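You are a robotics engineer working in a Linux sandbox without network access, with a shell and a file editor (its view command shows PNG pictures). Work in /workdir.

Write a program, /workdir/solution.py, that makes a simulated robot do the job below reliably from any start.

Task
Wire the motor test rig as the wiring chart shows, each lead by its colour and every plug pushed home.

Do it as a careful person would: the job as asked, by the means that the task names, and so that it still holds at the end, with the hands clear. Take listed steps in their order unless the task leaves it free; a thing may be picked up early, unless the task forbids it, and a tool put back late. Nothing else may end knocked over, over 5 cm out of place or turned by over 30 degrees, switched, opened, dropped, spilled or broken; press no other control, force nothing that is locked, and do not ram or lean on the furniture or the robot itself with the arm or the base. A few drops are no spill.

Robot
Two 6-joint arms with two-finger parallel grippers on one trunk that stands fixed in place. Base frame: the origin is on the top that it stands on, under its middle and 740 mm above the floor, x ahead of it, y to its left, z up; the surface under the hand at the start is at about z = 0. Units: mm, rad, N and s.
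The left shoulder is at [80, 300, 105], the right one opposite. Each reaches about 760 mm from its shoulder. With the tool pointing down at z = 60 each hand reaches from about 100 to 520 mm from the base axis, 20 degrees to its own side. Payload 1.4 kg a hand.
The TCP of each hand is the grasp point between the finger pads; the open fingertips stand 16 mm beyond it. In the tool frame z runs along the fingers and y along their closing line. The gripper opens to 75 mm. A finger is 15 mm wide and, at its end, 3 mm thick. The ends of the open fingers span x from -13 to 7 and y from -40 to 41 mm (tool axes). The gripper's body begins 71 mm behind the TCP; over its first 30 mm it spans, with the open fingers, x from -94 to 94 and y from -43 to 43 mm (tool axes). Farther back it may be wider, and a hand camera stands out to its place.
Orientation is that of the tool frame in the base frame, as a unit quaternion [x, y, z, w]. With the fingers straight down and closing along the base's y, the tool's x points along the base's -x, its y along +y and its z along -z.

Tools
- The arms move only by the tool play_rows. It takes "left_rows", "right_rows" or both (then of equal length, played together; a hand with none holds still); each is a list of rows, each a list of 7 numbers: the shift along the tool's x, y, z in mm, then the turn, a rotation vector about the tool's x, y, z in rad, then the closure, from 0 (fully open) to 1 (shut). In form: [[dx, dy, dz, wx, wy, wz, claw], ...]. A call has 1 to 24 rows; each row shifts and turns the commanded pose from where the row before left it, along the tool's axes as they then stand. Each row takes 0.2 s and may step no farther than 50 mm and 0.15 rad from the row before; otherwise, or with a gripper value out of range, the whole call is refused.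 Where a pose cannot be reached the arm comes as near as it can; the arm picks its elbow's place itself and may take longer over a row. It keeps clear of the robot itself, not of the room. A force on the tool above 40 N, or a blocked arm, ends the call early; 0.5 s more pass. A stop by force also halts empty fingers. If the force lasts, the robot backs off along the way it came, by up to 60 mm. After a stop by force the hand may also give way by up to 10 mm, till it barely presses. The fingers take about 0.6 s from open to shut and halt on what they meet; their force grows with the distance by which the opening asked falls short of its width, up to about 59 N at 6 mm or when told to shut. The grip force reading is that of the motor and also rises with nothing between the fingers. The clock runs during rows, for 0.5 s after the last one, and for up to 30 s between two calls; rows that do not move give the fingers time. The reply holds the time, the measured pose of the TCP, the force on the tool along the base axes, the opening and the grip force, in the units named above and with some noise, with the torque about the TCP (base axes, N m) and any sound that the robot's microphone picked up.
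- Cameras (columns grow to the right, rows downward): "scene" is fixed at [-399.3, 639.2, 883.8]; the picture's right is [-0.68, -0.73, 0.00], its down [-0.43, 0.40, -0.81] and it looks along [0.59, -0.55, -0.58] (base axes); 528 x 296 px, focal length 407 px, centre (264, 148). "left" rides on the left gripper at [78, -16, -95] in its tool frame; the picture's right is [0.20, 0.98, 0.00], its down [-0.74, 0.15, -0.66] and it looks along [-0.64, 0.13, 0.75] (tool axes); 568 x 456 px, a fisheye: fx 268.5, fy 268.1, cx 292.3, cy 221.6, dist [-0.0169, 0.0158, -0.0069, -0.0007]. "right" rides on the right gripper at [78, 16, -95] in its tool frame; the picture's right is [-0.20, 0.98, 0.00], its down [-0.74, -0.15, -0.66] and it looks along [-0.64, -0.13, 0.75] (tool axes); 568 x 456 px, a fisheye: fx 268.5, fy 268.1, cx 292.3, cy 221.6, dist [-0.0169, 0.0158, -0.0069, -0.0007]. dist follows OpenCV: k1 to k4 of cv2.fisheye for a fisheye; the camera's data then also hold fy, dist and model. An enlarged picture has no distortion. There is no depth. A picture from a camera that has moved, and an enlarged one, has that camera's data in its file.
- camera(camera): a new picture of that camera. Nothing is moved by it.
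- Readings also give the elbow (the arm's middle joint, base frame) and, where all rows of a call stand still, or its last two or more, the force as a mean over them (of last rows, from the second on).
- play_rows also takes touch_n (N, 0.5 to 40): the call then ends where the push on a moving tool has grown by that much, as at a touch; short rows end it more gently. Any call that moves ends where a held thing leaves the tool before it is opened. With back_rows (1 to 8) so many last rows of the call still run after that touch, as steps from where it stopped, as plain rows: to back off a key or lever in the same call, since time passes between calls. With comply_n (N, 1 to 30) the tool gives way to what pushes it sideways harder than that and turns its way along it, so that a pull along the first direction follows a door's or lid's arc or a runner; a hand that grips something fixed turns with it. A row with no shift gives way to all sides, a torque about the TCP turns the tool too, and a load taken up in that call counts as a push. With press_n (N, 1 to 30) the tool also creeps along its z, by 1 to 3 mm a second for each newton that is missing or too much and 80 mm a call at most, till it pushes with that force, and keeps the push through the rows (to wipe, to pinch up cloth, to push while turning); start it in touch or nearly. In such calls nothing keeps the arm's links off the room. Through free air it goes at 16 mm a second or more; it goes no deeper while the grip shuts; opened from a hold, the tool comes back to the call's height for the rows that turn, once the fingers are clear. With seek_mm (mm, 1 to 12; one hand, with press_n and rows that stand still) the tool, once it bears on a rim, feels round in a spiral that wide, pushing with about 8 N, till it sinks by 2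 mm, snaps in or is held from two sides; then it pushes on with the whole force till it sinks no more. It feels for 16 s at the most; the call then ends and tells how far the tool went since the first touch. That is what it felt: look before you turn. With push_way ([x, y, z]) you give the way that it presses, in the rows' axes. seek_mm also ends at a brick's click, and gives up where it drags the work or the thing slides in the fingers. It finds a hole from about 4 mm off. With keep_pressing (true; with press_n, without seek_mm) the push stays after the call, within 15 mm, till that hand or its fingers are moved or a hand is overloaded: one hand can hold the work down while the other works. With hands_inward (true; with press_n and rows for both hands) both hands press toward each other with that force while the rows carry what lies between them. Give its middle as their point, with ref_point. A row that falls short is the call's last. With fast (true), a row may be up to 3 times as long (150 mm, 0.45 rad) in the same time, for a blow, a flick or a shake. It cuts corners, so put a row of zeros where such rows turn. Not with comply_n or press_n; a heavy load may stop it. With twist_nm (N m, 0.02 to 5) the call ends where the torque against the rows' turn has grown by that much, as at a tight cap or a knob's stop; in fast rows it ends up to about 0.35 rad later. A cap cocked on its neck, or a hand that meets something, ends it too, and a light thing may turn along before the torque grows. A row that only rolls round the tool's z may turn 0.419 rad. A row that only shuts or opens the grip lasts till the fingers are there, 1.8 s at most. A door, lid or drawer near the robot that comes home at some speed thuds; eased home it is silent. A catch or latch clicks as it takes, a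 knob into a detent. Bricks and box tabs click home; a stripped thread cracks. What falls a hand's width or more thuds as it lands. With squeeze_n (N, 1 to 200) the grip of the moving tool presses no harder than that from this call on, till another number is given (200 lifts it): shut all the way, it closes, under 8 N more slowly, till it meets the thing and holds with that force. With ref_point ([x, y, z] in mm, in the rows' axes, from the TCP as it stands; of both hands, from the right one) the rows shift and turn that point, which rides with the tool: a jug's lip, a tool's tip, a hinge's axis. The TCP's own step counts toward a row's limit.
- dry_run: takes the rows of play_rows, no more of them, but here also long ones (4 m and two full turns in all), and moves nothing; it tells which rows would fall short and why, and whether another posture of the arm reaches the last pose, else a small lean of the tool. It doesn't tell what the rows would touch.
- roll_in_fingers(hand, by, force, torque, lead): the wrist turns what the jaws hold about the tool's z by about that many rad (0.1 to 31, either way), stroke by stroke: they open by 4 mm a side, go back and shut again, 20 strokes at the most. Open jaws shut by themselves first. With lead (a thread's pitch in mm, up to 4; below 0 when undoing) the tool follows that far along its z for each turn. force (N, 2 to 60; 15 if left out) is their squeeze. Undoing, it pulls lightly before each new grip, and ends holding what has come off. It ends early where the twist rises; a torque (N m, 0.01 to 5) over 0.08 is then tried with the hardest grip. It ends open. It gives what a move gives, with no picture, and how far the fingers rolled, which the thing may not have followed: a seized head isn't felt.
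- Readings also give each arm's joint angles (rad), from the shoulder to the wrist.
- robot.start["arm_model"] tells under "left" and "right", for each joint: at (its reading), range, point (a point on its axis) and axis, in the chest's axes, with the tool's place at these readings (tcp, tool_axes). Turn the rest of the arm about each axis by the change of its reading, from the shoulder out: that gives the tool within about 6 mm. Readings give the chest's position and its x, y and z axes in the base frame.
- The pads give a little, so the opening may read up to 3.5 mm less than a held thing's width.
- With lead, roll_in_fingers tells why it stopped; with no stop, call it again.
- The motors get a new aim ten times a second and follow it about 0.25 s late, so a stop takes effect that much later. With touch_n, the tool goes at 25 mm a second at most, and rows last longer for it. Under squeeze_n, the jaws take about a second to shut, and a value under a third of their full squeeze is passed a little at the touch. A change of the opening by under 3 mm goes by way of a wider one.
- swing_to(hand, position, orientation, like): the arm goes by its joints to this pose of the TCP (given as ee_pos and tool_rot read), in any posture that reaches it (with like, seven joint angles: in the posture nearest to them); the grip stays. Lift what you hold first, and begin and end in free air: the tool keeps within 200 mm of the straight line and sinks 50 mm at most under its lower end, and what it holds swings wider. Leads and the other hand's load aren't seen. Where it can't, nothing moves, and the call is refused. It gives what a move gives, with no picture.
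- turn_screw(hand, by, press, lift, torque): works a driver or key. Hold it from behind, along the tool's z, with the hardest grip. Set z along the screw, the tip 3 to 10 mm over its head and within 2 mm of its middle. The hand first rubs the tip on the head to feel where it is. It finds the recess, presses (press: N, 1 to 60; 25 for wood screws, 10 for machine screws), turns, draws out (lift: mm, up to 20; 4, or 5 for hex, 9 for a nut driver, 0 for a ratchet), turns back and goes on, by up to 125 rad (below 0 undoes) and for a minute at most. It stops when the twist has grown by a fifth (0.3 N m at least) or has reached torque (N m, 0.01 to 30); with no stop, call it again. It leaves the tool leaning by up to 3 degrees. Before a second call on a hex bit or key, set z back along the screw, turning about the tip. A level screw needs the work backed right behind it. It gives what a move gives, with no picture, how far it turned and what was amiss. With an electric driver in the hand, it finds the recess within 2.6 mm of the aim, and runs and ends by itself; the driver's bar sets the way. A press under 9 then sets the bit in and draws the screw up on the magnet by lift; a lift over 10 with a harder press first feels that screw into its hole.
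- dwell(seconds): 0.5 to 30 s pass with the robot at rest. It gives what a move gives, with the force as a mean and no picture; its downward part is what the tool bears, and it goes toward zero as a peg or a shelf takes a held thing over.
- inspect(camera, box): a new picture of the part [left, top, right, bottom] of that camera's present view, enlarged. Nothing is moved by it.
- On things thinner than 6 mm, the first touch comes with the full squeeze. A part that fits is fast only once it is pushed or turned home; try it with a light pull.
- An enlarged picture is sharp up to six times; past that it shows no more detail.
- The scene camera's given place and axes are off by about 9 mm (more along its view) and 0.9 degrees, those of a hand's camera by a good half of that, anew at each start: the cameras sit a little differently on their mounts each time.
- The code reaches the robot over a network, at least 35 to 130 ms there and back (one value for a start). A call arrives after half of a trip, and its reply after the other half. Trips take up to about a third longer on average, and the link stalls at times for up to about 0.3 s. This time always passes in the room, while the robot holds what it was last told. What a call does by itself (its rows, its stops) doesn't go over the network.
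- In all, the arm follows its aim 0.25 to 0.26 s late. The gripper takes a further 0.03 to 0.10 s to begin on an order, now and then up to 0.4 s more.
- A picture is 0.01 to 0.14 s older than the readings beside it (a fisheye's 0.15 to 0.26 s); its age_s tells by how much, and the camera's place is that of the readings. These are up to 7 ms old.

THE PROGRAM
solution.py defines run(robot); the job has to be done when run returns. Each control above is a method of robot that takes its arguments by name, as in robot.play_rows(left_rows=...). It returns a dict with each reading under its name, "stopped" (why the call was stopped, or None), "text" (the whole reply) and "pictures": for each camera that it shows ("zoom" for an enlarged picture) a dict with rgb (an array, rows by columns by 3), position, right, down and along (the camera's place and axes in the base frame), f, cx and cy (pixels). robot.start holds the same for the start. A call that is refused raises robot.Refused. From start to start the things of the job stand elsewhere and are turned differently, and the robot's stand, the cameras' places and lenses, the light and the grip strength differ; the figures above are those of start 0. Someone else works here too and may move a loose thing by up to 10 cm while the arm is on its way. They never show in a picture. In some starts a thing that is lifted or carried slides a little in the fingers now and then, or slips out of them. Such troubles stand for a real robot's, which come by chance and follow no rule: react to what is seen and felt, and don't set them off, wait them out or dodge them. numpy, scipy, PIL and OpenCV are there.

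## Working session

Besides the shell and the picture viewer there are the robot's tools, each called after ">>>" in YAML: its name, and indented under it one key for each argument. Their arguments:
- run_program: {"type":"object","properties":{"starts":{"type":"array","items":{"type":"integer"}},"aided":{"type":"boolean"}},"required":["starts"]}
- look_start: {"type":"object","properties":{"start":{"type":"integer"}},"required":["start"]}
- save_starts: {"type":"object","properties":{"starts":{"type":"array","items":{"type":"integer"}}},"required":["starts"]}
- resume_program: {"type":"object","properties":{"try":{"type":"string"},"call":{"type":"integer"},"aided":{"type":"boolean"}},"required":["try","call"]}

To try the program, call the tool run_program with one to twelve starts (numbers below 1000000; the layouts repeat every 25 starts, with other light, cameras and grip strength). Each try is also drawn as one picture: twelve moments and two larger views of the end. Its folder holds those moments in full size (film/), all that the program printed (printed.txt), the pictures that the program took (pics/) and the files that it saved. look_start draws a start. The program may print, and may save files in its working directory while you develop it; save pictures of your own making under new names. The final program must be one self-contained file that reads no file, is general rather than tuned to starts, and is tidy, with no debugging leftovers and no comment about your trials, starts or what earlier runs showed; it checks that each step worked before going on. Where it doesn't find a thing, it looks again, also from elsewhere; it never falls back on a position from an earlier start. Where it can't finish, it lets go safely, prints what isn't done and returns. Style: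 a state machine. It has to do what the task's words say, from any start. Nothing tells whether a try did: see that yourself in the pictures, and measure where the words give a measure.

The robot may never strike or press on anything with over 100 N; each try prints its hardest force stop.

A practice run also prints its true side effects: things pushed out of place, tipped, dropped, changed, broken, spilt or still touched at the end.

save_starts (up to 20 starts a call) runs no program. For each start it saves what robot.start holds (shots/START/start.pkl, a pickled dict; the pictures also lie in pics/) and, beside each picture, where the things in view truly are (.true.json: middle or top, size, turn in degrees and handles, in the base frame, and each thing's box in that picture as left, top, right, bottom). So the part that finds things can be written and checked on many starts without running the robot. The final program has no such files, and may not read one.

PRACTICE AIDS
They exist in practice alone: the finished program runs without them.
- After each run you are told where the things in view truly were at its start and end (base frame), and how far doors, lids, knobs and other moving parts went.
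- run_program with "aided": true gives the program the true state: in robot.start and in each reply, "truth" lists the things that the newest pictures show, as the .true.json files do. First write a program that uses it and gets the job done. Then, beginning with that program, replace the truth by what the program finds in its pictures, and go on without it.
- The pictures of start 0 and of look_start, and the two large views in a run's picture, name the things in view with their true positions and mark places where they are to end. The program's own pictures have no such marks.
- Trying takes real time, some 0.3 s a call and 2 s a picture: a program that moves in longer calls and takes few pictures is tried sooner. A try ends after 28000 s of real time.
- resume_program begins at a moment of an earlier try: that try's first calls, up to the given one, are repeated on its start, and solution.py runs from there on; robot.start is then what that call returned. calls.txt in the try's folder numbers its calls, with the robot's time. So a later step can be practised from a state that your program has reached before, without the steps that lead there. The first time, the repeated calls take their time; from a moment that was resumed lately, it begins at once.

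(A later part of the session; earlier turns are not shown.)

```bash
cd /workdir && cat src/g_job.py
```

```text
# ---------------------------------------------------------------- the job

FIRST_LOOKS = [((295, 135, 170), 0, 30), ((270, 200, 200), 0, 35), ((290, 40, 170), 0, 30), ((320, 220, 150), -10, 25)]
FURTHER_LOOKS = [((320, 220, 140), -15, 22), ((340, 150, 105), -20, 25)]  # all in the base frame, for the left hand
PARKED = ((230, 410, 190), 25, 15)
OVERVIEW = [((-105, 0, 140), 10), ((-225, 95, 150), 14), ((-225, -95, 150), 14)]  # from the middle of a stretch
STRETCHES = (-320, -120, -530)
HALF_STRETCH = 190
PECKS = [(0, 0), (0, 0), (0, 1.3), (0, -1.3), (1.3, 0), (-1.3, 0)]
HOME_GAP = 0.8
TRIES_PER_LEAD = 14
MOST_STEPS = 600
MOST_STEPS = 230  # dev


def base_pose(arm, place):
    (x, y, z), yaw, pitch = place
    return hand_pose((x, arm.side * y, z), arm.side * yaw, pitch)


class Job:
    """The state machine.  Each state is a method that returns the next one."""

    def __init__(self, robot):
        self.arms = [Arm(robot, hand) for hand in HANDS]
        self.lost = list(self.arms)  # those that have yet to find the rig
        self.arm = None  # the one at work; the other is parked
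        self.loose = {colour: [] for colour in WIRING}
        self.seated, self.checked = set(), set()  # jacks with their plugs in, and those since seen to be home
        self.scenes = []  # those taken since a lead was last touched
        self.lines, self.crossed = {}, {}  # how the cables run, and how they cross
        self.tries = collections.Counter()
        self.stretches = list(STRETCHES)  # where to look next
        self.plug = self.jack = self.way = self.others = self.held = self.roll = self.taken_at = self.gap = None
        self.pecks = 0

    def run(self):
        state = self.survey
        for _ in range(MOST_STEPS):
            note(self, "STATE", state.__name__, self.plug and self.plug.colour, self.jack)  # dev
            try:
                state = state()
            except Exception as trouble:
                note(self, "EXC", __import__("traceback").format_exc())  # dev
                print(f"Trouble while in state {state.__name__}: {trouble!r}")
                self.tries["trouble"] += 1
                state = None if self.tries["trouble"] > 3 else self.put_back if self.held else self.look_again
            if state is None:
                break
        self.finish()

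    # ------------------------------------------------------------ helpers

    @property
    def holding(self):
        return self.arm.closure == 1 and (7 < self.arm.width < 15 if self.way.on_body else self.arm.width > 0.4)

    @property
    def all_loose(self):
        return [plug for plugs in self.loose.values() for plug in plugs]

    def open_jacks(self, colour):
        return [jack for jack in WIRING[colour] if jack not in self.seated]

    def look(self, point=None, size=70):
        plugs = [seated_pose(jack)(part) for jack in self.seated for part in shape_of(LEAD_OF[jack]).parts[:2]]
        if self.held:
            plugs += [(self.arm.tool * self.held)(part) for part in self.plug.shape.parts]
        return self.arm.look(point, size, plugs)

    def rise(self):
        """Takes the empty hand straight up out of the cables."""
        tool = self.arm.tool
        if tool.p[2] < 95:
            self.arm.move(tool.shifted((min(0, -40 - tool.p[0]), 0, 100 - tool.p[2])), step=SLOW, rest=0)

    def employ(self, arm):
        """Parks the hand at work if another one is to take over."""
        if self.arm not in (None, arm):
            self.rise()
            self.arm.hover(hand_pose((-130, self.arm.tool.p[1], 160), 0, 15))
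            if not any(self.arm.steer(base_pose(self.arm, PARKED)) and self.arm.trailing() < 1.5 for _ in range(3)):
                raise RuntimeError(f"the {self.arm.hand} hand cannot get clear")
        if arm not in (None, self.arm):
            arm.steer(base_pose(arm, FURTHER_LOOKS[0]))
        self.arm = arm

    def strain(self, arm, *ys):
        """What speaks against this arm working at these places along the rig."""
        beyond = max(-arm.side * (y + arm.model.state[1]) for y in ys)
        return max(0, beyond) / 50 + (arm is not self.arm)

    def bring(self, *poses):
        """Takes the held plug slowly through these poses.  Tells whether it got there."""
        return self.arm.move(*(pose * self.held.inv() for pose in poses), step=SLOW) and self.holding

    def ends(self, colour):
        """A lead's ends from left to right, each as its jack and its loose plug, as far as they are known."""
        jacks, plugs = self.open_jacks(colour), sorted(self.loose[colour], key=lambda plug: -plug.middle[1])
        if len(plugs) == 1:
            jacks = [min(jacks, key=lambda jack: abs(jack_point(jack)[1] - plugs[0].middle[1]))]
        loose = dict(zip(jacks, plugs))
        return [(jack, loose.get(jack)) for jack in WIRING[colour] if jack in loose or jack in self.seated]

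    def other_end(self, plug):
        """The pose of the other plug of this lead, if it is known."""
        poses = [other.pose if other else seated_pose(jack) for jack, other in self.ends(plug.colour) if other is not plug]
        return poses[0] if poses else None

    def jack_for(self, plug):
        return next(jack for jack, other in self.ends(plug.colour) if other is plug)

    def note_leads(self, scene):
        """Takes over what a new scene shows of the loose plugs, and of how the cables cross."""
        for colour, known in self.loose.items():
            wanted = len(self.open_jacks(colour))
            hits = scene.plugs(colour, wanted) if wanted else []
            note(self, "seen", colour, [(round(float(s), 2), p.p.round(), round(np.degrees(p.heading)), round(np.degrees(p.slope))) for s, p in hits]) if hits else 0  # dev
            seen = [Plug(colour, pose, scene) for score, pose in hits if score > 0.45 and abs(pose.p[1] - scene.middle) < 270]
            kept = [plug for plug in known if plug.scene in self.scenes or abs(plug.middle[1] - scene.middle) > HALF_STRETCH]
            self.loose[colour] = []
            for plug in sorted(seen[:wanted] + kept, key=lambda plug: (plug.scene not in self.scenes, abs(plug.middle[1] - plug.scene.middle))):
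                if len(self.loose[colour]) < wanted and all(np.linalg.norm(plug.middle - other.middle) > 11 + 9 * (
                        plug.scene is not other.scene) for other in self.loose[colour]):
                    self.loose[colour].append(plug)
        self.lines = {}
        for colour in WIRING:
            if len(ends := self.ends(colour)) == 2:
                halves = [plug if plug else Plug(colour, seated_pose(jack), scene) for jack, plug in ends]
                left, right = (np.vstack([half.pose.p, half.line]) for half in halves)
                self.lines[colour] = np.vstack([left, right[::-1]]), all(half.scene in self.scenes for half in halves)
        views = [view for scene in self.scenes for view in scene.views]
        self.crossed = {pair: weave(views, pair, [self.lines[colour][0] for colour in pair]) for pair in FAR_APART
                        if all(self.lines.get(colour, (None, False))[1] for colour in pair)}
        [note(self, "crossed", k, [(*map(int, c.index.values()), c.top, c.sign) for c in v]) for k, v in self.crossed.items() if v]  # dev

    def forget_scenes(self):
        while self.scenes:
            self.scenes.pop().fade()

    def tangle(self, plug=None, goal=None):
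        """How often leads that must come apart stay wound round each other, after this plug has gone to goal."""
        total = 0
        for pair, crossed in self.crossed.items():
            sums = windings(crossed, pair)
            if plug and plug.colour in pair:
                own = pair.index(plug.colour)
                way = np.array([goal, plug.pose.p] if self.jack_for(plug) == WIRING[plug.colour][0] else [plug.pose.p, goal])
                sums[own] += sum(sign for *_, sign in crossings(way, self.lines[pair[1 - own]][0]))
            total += min(map(abs, sums))
        return total

    def unwinds(self, plug):
        """Whether this end of a lead lies on top of a lead that it winds round."""
        nearest = min if self.jack_for(plug) == WIRING[plug.colour][0] else max
        return any(nearest(crossed, key=lambda crossing: crossing.index[plug.colour]).top == plug.colour
                   for pair, crossed in self.crossed.items() if plug.colour in pair and all(windings(crossed, pair)))

    def move_cost(self, plug, goal):
        """What speaks against taking a plug to this pose, for its own lead and for those it may wind round."""
        cost, end = 12 * self.tangle(plug, goal.p), self.other_end(plug)
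        if end:
            cost += max(0, np.linalg.norm(goal.p - end.p) - 0.68 * CABLE_LENGTH[plug.colour]) / 10
            apart = (goal.p[1] - end.p[1]) * np.sign(plug.pose.p[1] - end.p[1])
            cost += np.clip((100 - apart) / 14, 0, 8) * (len(self.open_jacks(plug.colour)) == 2)
        return cost + np.linalg.norm(goal.p - plug.pose.p) / (120 if len(self.open_jacks(plug.colour)) == 2 else 400)

    def drawback(self, jack, plug):
        """How much plugging this one in now would hinder the rest."""
        goal, end = seated_pose(jack), self.other_end(plug)
        rest = np.array([other.middle for other in self.all_loose if other is not plug]).reshape(-1, 3)
        cost = self.move_cost(plug, goal) + 1.5 * self.tries[jack] + 6 * sum(blocks(jack, point) for point in rest)
        cable = cable_between(goal, end or plug.pose, CABLE_LENGTH[plug.colour])[:-6]
        return cost + 2.5 * np.exp(-(np.linalg.norm(rest[:, None, :2] - cable, axis=2).min(1) / 22) ** 2).sum()

    def free_spots(self, plug):
        """Costs and poses of places to lay a plug down, the best first."""
        jack, spots = self.jack_for(plug), []
        others = surroundings(plug, plug.scene, self.seated)
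        others = others[cKDTree(plug.line[:30]).query(others)[0] > 8]
        taken = cKDTree(np.vstack([others] + [other.middle for other in self.all_loose if other is not plug])[:, :2])
        waiting = [other for other in JACKS if other not in self.seated and other != jack]
        for x in (-55, -80, -105, -130):
            for y in np.arange(-730, 45, 10.0):
                spot = lying(x, y, 0, plug.shape)
                gap = taken.query(spot(np.outer((8, -6, -20, -32), X))[:, :2])[0].min()
                cost = self.move_cost(plug, spot) + 8 * np.exp(-(gap / 14) ** 2) + abs(y - jack_point(jack)[1]) / 80
                cost += sum(2.5 * np.exp(-((y - jack_point(other)[1]) / 28) ** 2) + 8 * blocks(other, spot(-12 * X)) for other in waiting)
                spots.append((cost + 10 * (abs(y - plug.scene.middle) > 270), spot))
        return sorted(spots, key=lambda spot: spot[0])

    def press(self, home, shape, forces):
        """Pushes the held plug harder by steps, till it has clicked or will not go in, and eases off."""
        arm, jack = self.arm, jack_point(self.jack)
        arm.clicked = False
        for force in forces:
            short = max(0, home.p[0] - arm.tool.p[0])
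            note(self, "push", force, "short", round(short, 1), home.minus(arm.tool) * (1, 1, 1, 57, 57, 57), arm.reading("contact_force"), arm.clicked)  # dev
            if not arm.clicked and (force >= 10 and short > shape.pin - 2 or force >= 19 and short > 5):
                break
            shift, last = min(0, 2 - short) * X, arm.clicked
            if not arm.bear(home.shifted(shift), force * X, jack + shift + shape.pin * X) or last or arm.clicked and force >= 16:
                break
        note(self, "pushed", home.minus(arm.tool) * (1, 1, 1, 57, 57, 57), arm.reading("contact_force"), arm.clicked)  # dev
        arm.bear(home.shifted(min(0, arm.tool.p[0] - home.p[0]) * X), 1.0 * X, jack)

    def gap_at(self, jack):
        """Looks at a jack from above.  Tells how far its plug stands out, or None if there is none."""
        colour = LEAD_OF[jack]
        for offset in ((-30, 0, 80), (-45, 25, 85), (-45, -25, 85)):
            self.arm.hover(hand_pose(jack_point(jack) + offset, 0, 6))
            view = self.look(jack_point(jack) - 15 * X, 75)[-1]
            x, y, z = np.mgrid[-13:2.5:0.15, -1:1.1:0.5, 0:1].reshape(3, -1)
            nudge, score = sharpest(view, view.camera, colour, seated_pose(jack), np.c_[x, y, z, z, z, z], 0.008 * np.abs(x))
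            note(self, "seated", jack, nudge[:2], round(score, 2), view.fitting)  # dev
            if score > 0.5 and view.fitting >= MIN_EDGE_POINTS:
                return -nudge[0]
        return None

    def visit(self, jack):
        """Has the nearer hand see how far the plug stands out of a jack."""
        self.employ(min(self.arms, key=lambda arm: self.strain(arm, jack_point(jack)[1])))
        self.rise()
        self.arm.open_to(OPENING)
        return self.gap_at(jack)

    # ------------------------------------------------------------ states

    def survey(self):
        """A hand finds the rig and learns its own errors."""
        self.employ(None)
        arm = self.arm = self.lost[-1]
        self.tries[arm.hand] += 1
        if self.tries[arm.hand] > 6:
            print(f"The {arm.hand} hand cannot find the rig.")
            return None
        arm.model = HandModel(arm.model.chain, arm.model.nominal_seat)
        arm.open_to(FULL_OPENING)
        arm.steer(base_pose(arm, FIRST_LOOKS[(self.tries[arm.hand] - 1) % len(FIRST_LOOKS)]))
        views = arm.look(afresh=True)
        if views[0].fitting < 80:
            return self.survey
        for place in FURTHER_LOOKS + [((245, y - 15 * self.tries[arm.hand], 85), 0, 12) for y in (200, 170)]:
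            arm.steer(base_pose(arm, place))
            views += self.look()
        if arm.table is not None and arm.find_fingertips(views[-2:]):
            self.lost.remove(arm)
        note(self, arm.hand, [v.fitting for v in views], arm.model.state[:3], arm.model.state[12:15])  # dev
        return self.survey if self.lost else self.overview

    def overview(self):
        """Looks at a stretch of the table from three places."""
        middle, shift = self.stretches[0], (self.tries["search"] % 3) * np.array([-18, 0, -12])
        places = [hand_pose(shift + p + middle * Y, 0, pitch) for p, pitch in OVERVIEW]
        self.employ(min(self.arms, key=lambda arm: self.strain(arm, middle)))
        self.rise()
        self.arm.open_to(0)
        views = []
        for place in places:
            self.arm.hover(place)
            views += self.look()
        note(self, "over", middle, [view.fitting for view in views])  # dev
        if max(view.fitting for view in views) < MIN_EDGE_POINTS:
            self.lost.append(self.arm)
            return self.survey
        scene = Scene(views, (-345, middle - 300, 2), (3, middle + 300, 95))
        self.scenes.append(scene)
        self.note_leads(scene)
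        del self.stretches[0]
        return self.overview if self.stretches else self.choose

    def choose(self):
        """Picks the next plug, where it is to go, and the hand."""
        options = [(self.drawback(jack, plug) + 2 * (plug.scene not in self.scenes) + abs(plug.middle[1] - self.arm.tool.p[1]) / 250, jack, plug)
                   for colour in WIRING for jack, plug in self.ends(colour) if plug and self.tries[colour] < TRIES_PER_LEAD]
        if self.tangle():
            options += [(self.free_spots(plug)[0][0], None, plug) for plug in self.all_loose if self.tries[plug.colour] < 3
                        and self.unwinds(plug)]
        note(self, "options", [(j and j[:1] + j[-2:], p.colour[:3], p.pose.p[:2].round(), round(float(c), 1)) for c, j, p in sorted(options, key=lambda o: o[0])[:6]])  # dev
        best = None
        for cost, jack, plug in sorted(options, key=lambda option: option[0]):
            if best and cost >= best[0]:
                break
            blockers = [other for other in self.all_loose if jack and other is not plug and blocks(jack, other.middle)]
            if blockers and self.tries[blockers[0].colour] < TRIES_PER_LEAD:
                jack, plug = None, blockers[0]
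            strains = {arm: self.strain(arm, plug.middle[1], jack_point(jack)[1] if jack else plug.middle[1]) for arm in self.arms}
            for arm, strain in sorted(strains.items(), key=lambda item: item[1]):
                if (not best or cost + strain < best[0]) and (way := way_to_grasp(arm, plug, jack, self.seated, plug.scene)):
                    total = cost + min(way.cost, 8 + 0.2 * way.cost) + strain
                    note(self, "  way", plug.colour, jack, arm.hand, round(way.cost, 1), way.on_body, way.to_plug_in, round(total, 1))  # dev
                    if not best or total < best[0]:
                        best = total, arm, jack, plug, way
        if not best:
            return self.search if len(self.seated) < len(JACKS) else self.inspect
        _, arm, self.jack, self.plug, self.way = best
        if self.plug.scene not in self.scenes or abs(self.plug.middle[1] - self.plug.scene.middle) > HALF_STRETCH:
            self.look_next_at(self.plug.middle[1])
            return self.overview
        self.employ(arm)
        self.tries.update([self.plug.colour, self.jack_for(self.plug)])
        return self.approach

    def look_next_at(self, y):
        """Sets the stretch that takes in the most loose plugs around this place."""
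        near = [y] + [plug.middle[1] for plug in self.all_loose if abs(plug.middle[1] - y) < 250]
        self.stretches = [np.clip(np.clip((min(near) + max(near)) / 2, y - 120, y + 120), -620, -60)]

    def search(self):
        """Looks into the open jacks and over the whole table again, each time from other places."""
        self.tries["search"] += 1
        if self.tries["search"] > 5:
            return self.inspect
        for jack in JACKS:
            if jack not in self.seated and self.tries[jack] and self.visit(jack) is not None:
                self.seated.add(jack)
        self.forget_scenes()
        self.stretches = [y + 45 * (self.tries["search"] % 3 - 1) for y in STRETCHES]
        return self.overview

    def approach(self):
        """Looks at the plug from close by and settles the grasp."""
        arm, plug = self.arm, self.plug
        self.rise()
        arm.open_to(0)
        tool = self.way.tool
        yaw = np.clip(np.degrees(np.arctan2(-tool.R[0, 1], tool.R[1, 1])), -60, 60)
        arm.hover(hand_pose((*tool.p[:2], 95), yaw, 8))
        steep = self.look()[0]
        arm.hover(hand_pose((min(tool.p[0], -40), tool.p[1], max(82, tool.p[2] + 30)), yaw, 33))
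        view = self.look(plug.pose(-22 * X), 100)[-1]
        pose, share = settle(plug.scene.views + [steep, view], plug.colour, plug.pose)
        there = likeness([steep, view], plug.colour, pose(-plug.shape.body / 2 * X)[None], pose.R.T[:1])[0]
        note(self, "hover", pose.p, round(np.degrees(pose.heading)), round(np.degrees(pose.slope)), round(share, 2), round(there, 2), steep.fitting, view.fitting, (plug.pose.inv() * pose).p)  # dev
        if there < 0.3:
            return self.look_again
        near = Scene(plug.scene.views + [steep, view], np.r_[plug.middle[:2] - 85, 2], np.r_[np.minimum(plug.middle[:2] + 85, (3, 200)), 95])
        close = Plug(plug.colour, pose, near)
        self.way = way_to_grasp(arm, close, self.jack, self.seated, near)
        if not self.way:
            return self.look_again
        note(self, "way", round(self.way.cost, 1), self.way.on_body, self.way.to_plug_in, (pose.inv() * self.way.tool)(FINGERTIP * (1, 0, 1)))  # dev
        plug.pose, self.others = pose, surroundings(close, near, self.seated)
        return self.grasp

    def grasp(self):
        """Comes down with shut fingers, parts what hangs in the way, and takes the plug."""
        arm, plug, tool = self.arm, self.plug, self.way.tool
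        over, step = tool.shifted((plug.shape.half + 8) * Z), way_past(tool, self.others)
        note(self, "past", step, "out", way_out(plug, tool, self.others))  # dev
        if not arm.correct(tool.shifted(step + max(30, 70 - tool.p[2]) * Z), over.shifted(step), over):
            return self.let_go
        arm.open_to(OPENING)
        arm.correct(over, over)
        arm.correct(tool.shifted(2 * Z), step=5)
        view = self.look(plug.pose(-15 * X), 60)[-1]
        flat = plug.pose.p[2] == plug.shape.half or abs(plug.pose.slope) < 0.01
        seen, share, count = fit_plug([(view, view.camera)], plug.colour, plug.pose, [3, 3, 0.3 if flat else 1, 0.01, 0.02, 0.15])
        note(self, "low", (plug.pose.inv() * seen).p, round(share, 2), count, view.fitting, "err", (seen * plug.pose.inv() * tool).minus(arm.tool)[:3])  # dev
        if share > 0.5 and count > 20 and self.way.on_body:
            tool, plug.pose = seen * plug.pose.inv() * tool, seen
        for _ in range(3):
            arm.correct(tool, step=5)
            if (np.abs(tool.minus(arm.tool)[:3]) < (1.5, 2, 1.5)).all():
                break
        arm.grip(0)
        note(self, "shut err", tool.minus(arm.tool)[:3], arm.width)  # dev
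        if not self.holding:
            return self.let_go
        self.held = arm.tool.inv() * plug.pose
        self.held = between_fingers(self.held) if self.way.on_body else self.held
        self.taken_at, self.pecks = arm.tool * self.held, 0
        return self.lift

    def lift(self):
        """Draws the plug out from under what lies over it, and raises it above the cables."""
        here, arm = self.taken_at, self.arm
        back = here.shifted(2 * Z - way_out(self.plug, arm.tool, self.others) * turn(here.heading * Z) @ X)
        if clearance(back * self.held.inv(), self.seated) < 2:
            back = here
        high = back.shifted((min(0, -45 - back.p[0]), 0, max(15, 72 - back.p[2])))
        if not self.bring(back, high):
            return self.put_back
        self.roll = way_in(arm, self.held, self.jack, self.seated) if self.way.to_plug_in else None
        return self.set_down if self.roll is None else self.carry

    def carry(self):
        staged = staged_pose(self.jack, self.roll)
        return self.check_grip if self.bring(staged.shifted(14 * Z), staged) else self.put_back

    def check_grip(self):
        """Sees how the plug sits in the fingers."""
        view = self.look((self.arm.tool * self.held)(-20 * X), 60)[-1]
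        nudge, score = sharpest(view, self.arm.model.seat(), self.plug.colour, self.held, *slips(self.held))
        note(self, "in hand", nudge * (1, 1, 1, 57, 57, 57), round(score, 2), self.arm.width)  # dev
        if score > 0.62:
            self.held = self.held * Pose().nudged(nudge)
        elif self.pecks > 1:
            return self.set_down
        self.roll = way_in(self.arm, self.held, self.jack, self.seated)
        return self.set_down if self.roll is None else self.line_up

    def line_up(self):
        """Brings the pin before the hole, by sight."""
        arm, pin = self.arm, self.plug.shape.pin
        ready = seated_pose(self.jack, self.roll).shifted((-pin - 4, *PECKS[self.pecks]))
        if not self.bring(ready.shifted((-14, 0, 14)), ready.shifted(-4 * X)):
            return self.put_back
        miss = np.inf
        for _ in range(5):
            if miss > 2:
                self.look(jack_point(self.jack), 110)
            miss = np.linalg.norm((ready(pin * X) - (arm.tool * self.held)(pin * X))[1:])
            note(self, "miss", ready(pin * X) - (arm.tool * self.held)(pin * X), (ready * self.held.inv()).minus(arm.tool)[3:] * 57)  # dev
            if miss < 0.8:
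                break
            arm.correct(ready * self.held.inv())
        return self.push if self.holding else self.let_go

    def push(self):
        """Feeds the pin in and pushes harder by steps till the plug clicks."""
        arm, pin = self.arm, self.plug.shape.pin
        home = seated_pose(self.jack, self.roll).shifted((0, *PECKS[self.pecks])) * self.held.inv()
        arm.correct(home.shifted((3 - pin) * X), step=4)
        self.press(home, self.plug.shape, (2, 4, 7, 10, 13, 16, 19, 22, 26))
        out = seated_pose(self.jack, self.roll).shifted(-(pin + 12) * X)
        if arm.clicked:
            return self.release
        self.pecks += 1
        if not self.bring(out, staged_pose(self.jack, self.roll)):
            return self.let_go
        return self.check_grip if self.pecks < len(PECKS) else self.set_down

    def release(self):
        """Lets go of the seated plug."""
        self.arm.grip(OPENING)
        self.held = None
        self.loose[self.plug.colour] = [plug for plug in self.loose[self.plug.colour] if plug is not self.plug]
        self.seated.add(self.jack)
        self.arm.move(self.arm.tool * Pose(-30 * Z), step=SLOW, rest=0)
        if self.gap_at(self.jack) is None:
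            self.seated.remove(self.jack)
        return self.look_again

    def push_again(self):
        """Takes hold of a plug that stands out of its jack and pushes it home."""
        arm, shape = self.arm, shape_of(LEAD_OF[self.jack])
        self.tries[self.jack, "again"] += 1
        self.held = grip_at(Pose(jack_point(self.jack) + (6 - shape.body) * X), 33, 0).inv() * seated_pose(self.jack)
        self.roll = way_in(arm, self.held, self.jack, self.seated) or 0
        home, self.held = seated_pose(self.jack, self.roll) * self.held.inv(), None
        tool = home.shifted(-self.gap * X)
        arm.open_to(OPENING)
        arm.move(tool.shifted(35 * Z - 10 * X))
        self.look()
        if arm.correct(tool.shifted(14 * Z), tool, step=6) and arm.correct(tool) and arm.grip(0) and 7 < arm.width < 15:
            self.press(home, shape, (7, 12, 16))
        arm.grip(OPENING)
        arm.move(arm.tool * Pose(-30 * Z), step=SLOW, rest=0)
        return self.inspect

    def set_down(self):
        """Lays the plug on a free spot, straight and near its jack, to be taken anew."""
        arm, here = self.arm, self.arm.tool * self.held
        for cost, spot in self.free_spots(self.plug)[:60]:
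            for share in (0, 0.4, 0.7, 1):
                goal = Pose(spot.p, turn(share * here.heading * Z) @ (np.eye(3) if self.way.on_body else turn(-here.heading * Z) @ here.R))
                tool = goal * self.held.inv()
                tool = tool.shifted((1.5 - tool(FINGERTIP)[2]) * Z) if not self.way.on_body or tool(FINGERTIP)[2] < 1.5 else tool
                if tool(CAMERA_HOUSING)[:, 2].min() > 5 and clearance(tool, self.seated) > 3 and arm.reaches(tool, tool.shifted(60 * Z)):
                    goal = tool * self.held
                    note(self, "spot", round(cost, 1), goal.p, share)  # dev
                    if not self.bring(goal.shifted(65 * Z), goal.shifted(14 * Z)):
                        return self.put_back
                    self.look()
                    arm.correct(tool, step=5)
                    self.plug.pose = goal
                    return self.let_go
        return self.put_back

    def put_back(self):
        """Takes the plug, if it is still held, back to where it lay."""
        if self.holding:
            here = self.arm.tool * self.held
            self.bring(Pose((*self.taken_at.p[:2], max(here.p[2], self.taken_at.p[2] + 2)), self.taken_at.R), self.taken_at.shifted(2 * Z))
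        return self.let_go

    def let_go(self):
        self.arm.grip(OPENING)
        self.held = None
        return self.look_again

    def look_again(self):
        """Whatever was touched may have moved the rest."""
        self.forget_scenes()
        self.checked = set()
        places = [plug.middle[1] for plug in self.all_loose]
        if not places:
            return self.search if len(self.seated) < len(JACKS) else self.inspect
        self.look_next_at(min(places, key=lambda y: abs(y - self.arm.tool.p[1])))
        return self.overview

    def inspect(self):
        """Looks at every plug once more."""
        for jack in sorted(self.seated - self.checked, key=lambda jack: -self.arm.side * jack_point(jack)[1]):
            self.jack, self.gap = jack, self.visit(jack)
            if self.gap is None:
                self.seated.remove(jack)
                return self.search
            if self.gap <= HOME_GAP:
                self.checked.add(jack)
            elif self.tries[jack, "again"] < 3:
                return self.push_again
        return None

    def finish(self):
        """Leaves the hands empty and clear, and tells what is not done."""
        if self.held:
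            self.put_back()
            self.let_go()
        self.employ(None)
        for jack, colour in LEAD_OF.items():
            if jack not in self.seated:
                print(f"Not done: the {colour} lead is not in {jack}.")
            elif jack not in self.checked:
                print(f"Not done: the {colour} plug in {jack} was not seen to be home.")


def run(robot):
    Job(robot).run()
```

```bash
cd /workdir && cat src/e_arm.py src/f_plan.py
```

```text
# ---------------------------------------------------------------- one arm

FULL_OPENING = 75.0
SLOW = 12  # mm a row: a stop by force then comes well under 100 N
FINGER = [np.array(part, float) for part in (  # convex parts of the finger on +y, when shut, in the tool frame
    [(7, 0, 16), (7, 3.4, 16), (-1, 0, 14.5), (-1, 3, 14.5), (-9, 0, 7), (-22, 0, -9), (-22, 6, -9), (7, 0, -9), (7, 8, -9)],
    [(-22, 0, -9), (-22, 6, -9), (7, 0, -9), (7, 8, -9), (8, 25.5, -54), (8, 25.5, -75), (8, 0, -75), (-65, 0, -75), (-50, 25, -75)])]
FINGERTIP = np.array([6, 1.7, 16])
PALM = np.array([(x, y, z) for x in (0, -90) for y in (-62, 62) for z in (-70, -135)], float)
CAMERA_HOUSING = np.array([(x, y, z) for x in (40, 94) for y in (-40, 40) for z in (-75, -125)], float)
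STIFFNESS = np.array([300, 330, 330, 11, 11, 11]) * 1000.0  # of the joints, N mm per rad


def hand_parts(opening):
    return [(part + opening / 2 * Y) * (1, side, 1) for part in FINGER for side in (-1, 1)] + [PALM]


class Arm:
    """Moves one hand in the rig frame and takes its pictures."""

    def __init__(self, robot, hand):
        self.robot, self.hand, self.reply = robot, hand, robot.start
        self.side = 1 if hand == "left" else -1
        chain = Chain(robot.start["arm_model"][hand], np.array(robot.start["chest position"], float))
        self.model = HandModel(chain, self.read.inv() * View(robot.start["pictures"][hand]).as_read)
        self.aim = self.read  # what would be read if nothing held the hand back
        self.closure = 0.0
        self.table = None  # the bare table's tint in this hand's pictures
        self.clicked = False  # whether a click was heard since this was last reset

    def reading(self, name):
        return self.reply[f"{self.hand}_{name}"]

    @property
    def read(self):
        return Pose(self.reading("ee_pos"), Rotation.from_quat(self.reading("tool_rot")).as_matrix())

    @property
    def q(self):
        return np.array(self.reading("joint angles"), float)[self.model.chain.joints]

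    @property
    def width(self):
        return self.reading("gripper_width")

    @property
    def tool(self):
        return self.model.tool(self.read, self.q)

    def reaches(self, *goals, margin=0.04):
        return all(self.model.reading_for(goal, margin=margin)[2] < 1 for goal in goals)

    def at_ease(self, pose):
        """The pose, leaning forward as far as the arm needs to reach it well.  None if it is too far."""
        leaning = (pose * Pose(R=turn(-np.radians(lean) * Y)) for lean in range(0, 40, 6))
        return next((pose for pose in leaning if self.reaches(pose, margin=0.1)), None)

    def steer(self, *aims, step=35, rest=1):
        """Takes the aim through these poses of the base frame.  Tells whether it got there without a stop."""
        rows = []
        for aim in aims:
            way = aim.minus(self.aim)
            count = max(1, int(np.ceil(max(np.linalg.norm(way[:3]) / step, np.linalg.norm(way[3:]) / 0.13))))
            for _ in range(count):
                rows.append(np.r_[way[:3] @ self.aim.R, way[3:] @ self.aim.R] / count)
                self.aim = self.aim.nudged(way / count)
        rows = [[float(v) for v in (*row, self.closure)] for row in rows + [np.zeros(6)] * rest]
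        for first in range(0, len(rows), 24):
            self.reply = self.robot.play_rows(**{f"{self.hand}_rows": rows[first:first + 24]})
            self.clicked |= any(line.startswith("heard") and ("snap" in line or "click" in line)
                                for line in self.reply["text"].splitlines())
            if self.reply["stopped"] or "out of reach" in self.reply["text"]:  # either moves the command to the hand
                self.aim = self.read
                return False
        return True

    def move(self, *goals, **pace):
        """Goes through these tool poses in straight lines.  If the arm has to dodge on the way, it makes for the last anew."""
        aims = [self.model.reading_for(goal, self.q)[0] for goal in goals]
        return self.steer(*aims, **pace) or not self.reply["stopped"] and self.steer(aims[-1], **pace)

    def hover(self, pose):
        """Goes to a place to look from."""
        return self.move(self.at_ease(pose) or pose)

    def trailing(self):
        """How far the hand is from its aim, as a share of what friction and sag explain."""
        lag = self.read.minus(self.aim)
        return max(np.linalg.norm(lag[:3]) / 10, np.linalg.norm(lag[3:]) / 0.06)

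    def correct(self, *goals, step=SLOW):
        """Goes to tool poses nearby, making up for how far the hand trails its aim."""
        self.aim = self.aim.nudged(self.read.minus(self.aim) / max(1, self.trailing()))
        return self.steer(*(self.model.reading_for(goal, self.q)[0] for goal in goals), step=step)

    def bear(self, goal, force, point, step=4):
        """Aims so that the soft joints, with the tool at goal, exert this force at this point."""
        reading, q, _ = self.model.reading_for(goal, self.q)
        into_base = reading.R @ goal.R.T
        pose, J = self.model.chain.forward(q)
        torques = J.T @ np.r_[into_base @ force, into_base @ np.cross(point - goal.p, force)]
        return self.steer(self.model.chain.forward(q + torques / STIFFNESS)[0] * pose.inv() * reading, step=step)

    def open_to(self, opening):
        """Sets the opening for the moves that follow."""
        self.closure = float(np.clip(1 - opening / FULL_OPENING, 0, 1))

    def grip(self, opening):
        self.open_to(opening)
        return self.steer(rest=3)

    def find_fingertips(self, views):
        """Learns the camera's seat from the open fingertips, seen against different places of the table."""
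        view = views[0]
        grey = np.max([v.image.mean(2) / np.median(v.image.mean(2)[v.clear > 0]) for v in views], 0)
        down, found = hand_pose([0, 0, 0], 0, 30).R.T @ -Z, []
        tips = [(FINGERTIP + self.width / 2 * Y) * (1, side, 1) for side in (-1, 1)]
        for tip in tips:
            guess, lower = view.pixel(self.model.seat().inv()([tip, tip + down]))
            along, per_mm = unit(lower - guess), np.linalg.norm(lower - guess)
            a, b = np.mgrid[-30:16:0.1, -22:22:0.1] * per_mm
            pixels = guess + a[..., None] * along + b[..., None] * (-along[1], along[0])
            patch = sample(grey.astype(np.float32), pixels)
            dark, light = np.percentile(patch[:200], 10), np.percentile(patch[200:], 60)
            labels = cv2.connectedComponents((patch < 0.55 * dark + 0.45 * light).astype(np.uint8))[1]
            if light < 1.5 * dark or not labels[:40].any():
                return False
            finger = labels == np.bincount(labels[:40].ravel())[1:].argmax() + 1
            last = np.flatnonzero(finger.any(1)).max()
            columns = np.flatnonzero(finger[max(0, last - 12)])
            if last > len(finger) - 5 or not 15 < np.ptp(columns) < 70:
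                return False
            found.append(pixels[last, int(round(columns.mean()))])

        def misses(d):
            return (view.pixel(self.model.seat(d).inv()(tips)) - found).ravel()

        miss, J = jacobian(misses, self.model.STEPS)
        if miss @ np.linalg.solve(J @ self.model.spread @ J.T + np.eye(4), miss) > 25:
            return False
        self.model.learn(misses, np.eye(4) / 0.5 ** 2)
        return True

    def enlarge(self, wide, point, size):
        """An enlarged picture of so many mm around a point in the camera's axes."""
        half = min(size / 2 * wide.focal[0] / np.linalg.norm(point), 200)
        rows, columns = wide.clear.shape
        u, v = np.clip(wide.pixel(point), half + 1, (columns - half - 1, rows - half - 1))
        box = [int(round(value)) for value in (u - half, v - half, u + half, v + half)]
        return View(self.robot.inspect(camera=self.hand, box=box)["pictures"]["zoom"])

    def look(self, point=None, size=70, plugs=(), afresh=False):
        """A wide picture and, with a point of the rig frame, an enlarged one.  They tell the hand where it is.

        plugs are the convex parts (rig frame) of what stands before the jacks.
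        """
        into_camera, seat = (self.tool * self.model.seat()).inv(), self.model.seat().inv()
        hand = [seat(part) for part in hand_parts(self.width)]
        views = [View(self.robot.camera(camera=self.hand)["pictures"][self.hand]).without(hand, 2.0)]
        if point is not None:
            views.append(self.enlarge(views[0], into_camera(point), size).without(hand, 0.5))
        covers = [into_camera(part) for part in plugs]
        fitting = self.model.follow([view.without(covers, 1.5) for view in views], self.q, afresh)
        tool = self.model.tool(views[0].as_read * self.model.nominal_seat.inv(), self.q)
        for view in views:
            view.camera, view.fitting = tool * self.model.seat(), fitting
        tint = table_tint(views[0])
        self.table = self.table if tint is None else tint
        if self.table is not None:
            for view in views:
                find_colours(view, self.table)
        return views


# ---------------------------------------------------------------- planning

WIRING = {  # the chart: each lead's left and right jack
    "red": ("supply +", "controller +"), "black": ("supply -", "controller -"),
    "orange": ("tester OUT", "controller IN"), "yellow": ("controller A", "motor 1"),
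    "blue": ("controller B", "motor 3"), "green": ("controller C", "motor 2"),
}
LEAD_OF = {jack: colour for colour, jacks in WIRING.items() for jack in jacks}
FAR_APART = [(a, b) for a in ("black", "red", "orange") for b in ("blue", "green", "yellow")]  # too far to stay linked
CABLE_LENGTH = dict.fromkeys(WIRING, 430.0) | {"orange": 310.0}
OPENING = 19.0
RIG_BLOCKS = [((0, -last, 0), (120, -first, top)) for first, last, top, _ in BOXES] + [
    ((0, -BOARD_ENDS[1], 0), (130, -BOARD_ENDS[0], 13)),  # board
    ((15, -480, 0), (120, -90, 102)),  # knob and cooling fins
    ((8, -645, 0), (110, -575, 135)),  # motor
    ((110, -700, 0), (200, 50, 400)),  # chart
    ((-200, TRAY_EDGE + 4, 0), (0, 300, 30))]  # tray
HAND_POINTS = np.vstack([filled(part) for part in hand_parts(OPENING) + [CAMERA_HOUSING]])
STANCES = [(abs(pitch - 33) / 10 + abs(wrap(np.radians(2 * yaw))) * 3 + 4 * (abs(yaw) > 90), pitch, yaw)
           for pitch in (33, 39, 22, 6) for yaw in (0, -15, 15, -30, 30, 180)]

Grasp = collections.namedtuple("Grasp", "cost tool on_body to_plug_in")
Crossing = collections.namedtuple("Crossing", "index top sign")


class Plug:
    """A loose plug: its pose, the scene that showed it, and its cable as far as that could be followed."""

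    def __init__(self, colour, pose, scene):
        self.colour, self.shape, self.pose, self.scene = colour, shape_of(colour), pose, scene
        self.line = scene.trace(colour, pose, CABLE_LENGTH[colour] / 2)

    @property
    def middle(self):
        return self.pose(-20 * X)


def seated_pose(jack, roll=0.0):
    return Pose(jack_point(jack), turn(np.radians(roll) * X))


def staged_pose(jack, roll):
    """Where a plug is held to be looked at against the bare table."""
    return Pose(jack_point(jack) + (-115, 0, 22), turn(np.radians(20) * Y) @ turn(np.radians(roll) * X))


def grip_at(handle, pitch, yaw):
    """The tool's pose with the fingertips just under this place of a lead."""
    hand = hand_pose([0, 0, 0], np.degrees(handle.heading) + yaw, pitch)
    return hand.shifted((*handle.p[:2], max(0.8, handle.p[2] - 4.7)) - hand.R @ (FINGERTIP * (1, 0, 1)))


def between_fingers(held):
    """Where a plug (tool frame) comes to lie as the fingers shut on it."""
    along, across = unit(held.R[:, 0] * (1, 0, 1)), np.sign(held.R[1, 1]) * Y
    return Pose(held.p * (1, 0, 1), np.transpose([along, across, np.cross(along, across)]))


def slips(held):
    """The ways that a plug may have slid and turned in the fingers, as nudges, and how unlikely each is."""
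    grip = held.inv()(FINGERTIP * (1, 0, 1) - 4 * Z)
    along, up, angle = np.mgrid[-3:4:3, -4:4.1:0.25, -0.56:0.57:0.0175].reshape(3, -1)
    turns = np.outer(angle, Y)
    shifts = grip - Rotation.from_rotvec(turns).apply(grip) + np.outer(along, X) + np.outer(up, Z)
    return np.c_[shifts, turns], 0.02 * np.linalg.norm([along / 2, up, angle / 0.07], axis=0)


def clearance(tool, seated):
    """The least distance from the hand to the rig and to the plugs in these jacks."""
    blocks = RIG_BLOCKS + [(jack_point(jack) - (46, 5, 6), jack_point(jack) + (0, 5, 6)) for jack in seated]
    low, high = np.array(blocks).transpose(1, 0, 2)
    points = tool(HAND_POINTS)[:, None]
    return np.linalg.norm(np.maximum(0, np.maximum(low - points, points - high)), axis=2).min()


def surroundings(plug, scene, seated):
    """Points of all the leads but this plug and the start of its cable."""
    own = np.vstack([plug.pose(np.outer(np.arange(-36, 15, 3), X)), plug.line[:12]])
    own = cKDTree(own * (1, 1, 0.6))
    clouds = [cloud[own.query(cloud * (1, 1, 0.6))[0] > 12] if colour in (plug.colour, "black") else cloud
              for colour, cloud in scene.clouds.items()]
    stubs = [jack_point(jack) - np.outer(np.arange(0, 60, 1.0), X) for jack in seated]
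    return np.vstack(clouds + stubs)


def hindrance(tool, half, scene, others):
    """How much other leads are in the way of the fingers as they shut on something of this half width."""
    tip, across = tool(FINGERTIP * (1, 0, 1)), tool.R[:, 1]
    a, b, up = np.meshgrid(np.arange(-4, 9, 2.0), np.arange(half + 2.5, OPENING / 2 + 3, 1.0), (1.5, 6))
    offsets = a[..., None] * np.cross(across, Z) + up[..., None] * Z
    low = sum(scene.taken(tip + offsets + side * b[..., None] * across).max(-1).mean() for side in (-1, 1))
    x, y, z = tool.inv()(others).T
    within = (x < 10) & (x > np.interp(-z, (-16, -7, 9, 75), (-3, -11, -24, -67))) & (np.abs(y) < OPENING / 2 + 2) & (z > -45)
    on_top = within & (z < 16) & (others[:, 2] > tip[2] + 8) & (others[:, 2] < tip[2] + 18) & (np.abs(y) < half)
    return 40 * low + min(6, 0.5 * on_top.sum()) + min(2.5, 0.05 * (within & (others[:, 2] >= tip[2] + 18)).sum())


def way_past(tool, others):
    """The sidestep with which the shut fingertips come down past the cables that hang over a grip."""
    tip = tool(FINGERTIP * (1, 0, 1) - 3 * X)
    over = others[others[:, 2] > tip[2] + 15]
    steps = [a * np.cross(tool.R[:, 1], Z) + b * tool.R[:, 1] for a in (0, -9, 9) for b in (0, -7, 7, -13, 13)]
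    return min(steps, key=lambda step: 0.02 * np.linalg.norm(step) + np.exp(-((over - tip - step)[:, :2] ** 2).sum(1) / 30).sum())


def way_out(plug, tool, others):
    """How far to draw a gripped plug back, along the table, before nothing lies over its front."""
    x, y, z = plug.pose.inv()(others).T
    over = x[(np.abs(y) < 8) & (z > 6) & (x > (plug.pose.inv() * tool)(FINGERTIP)[0]) & (x < plug.shape.pin + 2)]
    return plug.shape.pin + 6 - np.sort(over)[2] if len(over) > 5 else 0


def way_in(arm, held, jack, seated, room=3.0):
    """How far to roll a plug held like this so that the arm can push it home, or None if it cannot."""
    for roll in (0,) if LEAD_OF[jack] == "orange" else (0, 12, 22, 32):
        home = seated_pose(jack, -arm.side * roll) * held.inv()
        if clearance(home, set(seated) - {jack}) > room and arm.reaches(home, home.shifted(-30 * X), margin=0.07):
            return -arm.side * roll
    return None


def way_to_grasp(arm, plug, jack, seated, scene):
    """This arm's best grasp on a plug or, failing that, on its cable.  jack is where it is to go at once, if anywhere."""
    shape, others, best = plug.shape, surroundings(plug, scene, seated), None
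    handles = [(0.25 * (back - 6), plug.pose * Pose((back - shape.body) * X), shape.half) for back in (6, 9, 13, 17, 21)]
    handles += [(7 + 0.2 * k, pointing(plug.line[k], plug.line[k - 1] - plug.line[k + 1]), 2.2)
                for k in range(1, min(10, len(plug.line) - 1), 2)]

    @functools.cache
    def in_reach(pitch, yaw, on_body):
        tool = grip_at(handles[0 if on_body else -1][1], pitch, yaw)
        return arm.reaches(tool, tool.shifted(50 * Z))

    for cost, handle, half, pitch, yaw in sorted(((a + b, handle, half, pitch, yaw) for a, handle, half in handles
                                                  for b, pitch, yaw in STANCES), key=lambda option: option[0]):
        if best and cost >= best.cost:
            break
        tool, on_body = grip_at(handle, pitch, yaw), half == shape.half
        cost += hindrance(tool, half, scene, others)
        if best and cost >= best.cost or not in_reach(pitch, yaw, on_body) \
                or min(clearance(tool.shifted(up * Z), seated) for up in (0, 15, 30, 45)) < 2:
            continue
        roll = way_in(arm, between_fingers(tool.inv() * plug.pose), jack, seated, 6) if jack and on_body and abs(yaw) < 90 else None
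        cost += 5 * bool(jack) if roll is None else abs(roll) / 20
        if not best or cost < best.cost:
            best = Grasp(cost, tool, on_body, roll is not None)
    return best


def blocks(jack, point):
    """Whether a plug gripped at this point would be out of the fingers' reach once the jack is taken."""
    return abs(point[1] - jack_point(jack)[1]) < 24 and point[0] > -105


def cable_between(first, second, length):
    """Roughly where the cable between two plugs will lie."""
    t = np.linspace(0, 1, 40)[:, None]
    for bow in np.arange(0, 300, 15.0):
        a, b, c, d = first(-36 * X), first(-(36 + bow) * X), second(-(36 + bow) * X), second(-36 * X)
        curve = (1 - t) ** 3 * a + 3 * t * (1 - t) * ((1 - t) * b + t * c) + t ** 3 * d
        if np.linalg.norm(np.diff(curve, axis=0), axis=1).sum() > length:
            break
    return curve[:, :2]


def crossings(first, second):
    """Where two lines cross, seen from above: the index on each, and the sign with the first one on top."""
    a, b = first[:-1, None, :2], second[None, :-1, :2]
    u, v = first[1:, None, :2] - a, second[None, 1:, :2] - b

    def cross(p, q):
        return p[..., 0] * q[..., 1] - p[..., 1] * q[..., 0]

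    area = cross(u, v) + 1e-9
    s, t = cross(b - a, v) / area, cross(b - a, u) / area
    return [(i, j, int(np.sign(area[i, j]))) for i, j in np.argwhere((s >= 0) & (s < 1) & (t >= 0) & (t < 1))]


def weave(views, colours, lines):
    """The crossings of two leads, each with the lead that the pictures show on top."""
    found = []
    for i, j, sign in crossings(*lines):
        covered = []
        for line, k, other in ((lines[0], i, colours[1]), (lines[1], j, colours[0])):
            points = np.linspace(line[max(0, k - 1)], line[min(len(line) - 1, k + 2)], 25)
            covered.append(sum(view.masks[other][view.index(points)].sum() for view in views))
        top = int(covered[0] > covered[1])
        found.append(Crossing(dict(zip(colours, (i, j))), colours[top], -sign if top else sign))
    return found


def windings(crossed, colours):
    """For each of two leads, the sum of the signs of the crossings where it is on top.

    A lead that is wired first winds no more round the other than the other lay over it, so the two
    come apart if either sum is nil.
    """
    return [sum(crossing.sign for crossing in crossed if crossing.top == colour) for colour in colours]
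```

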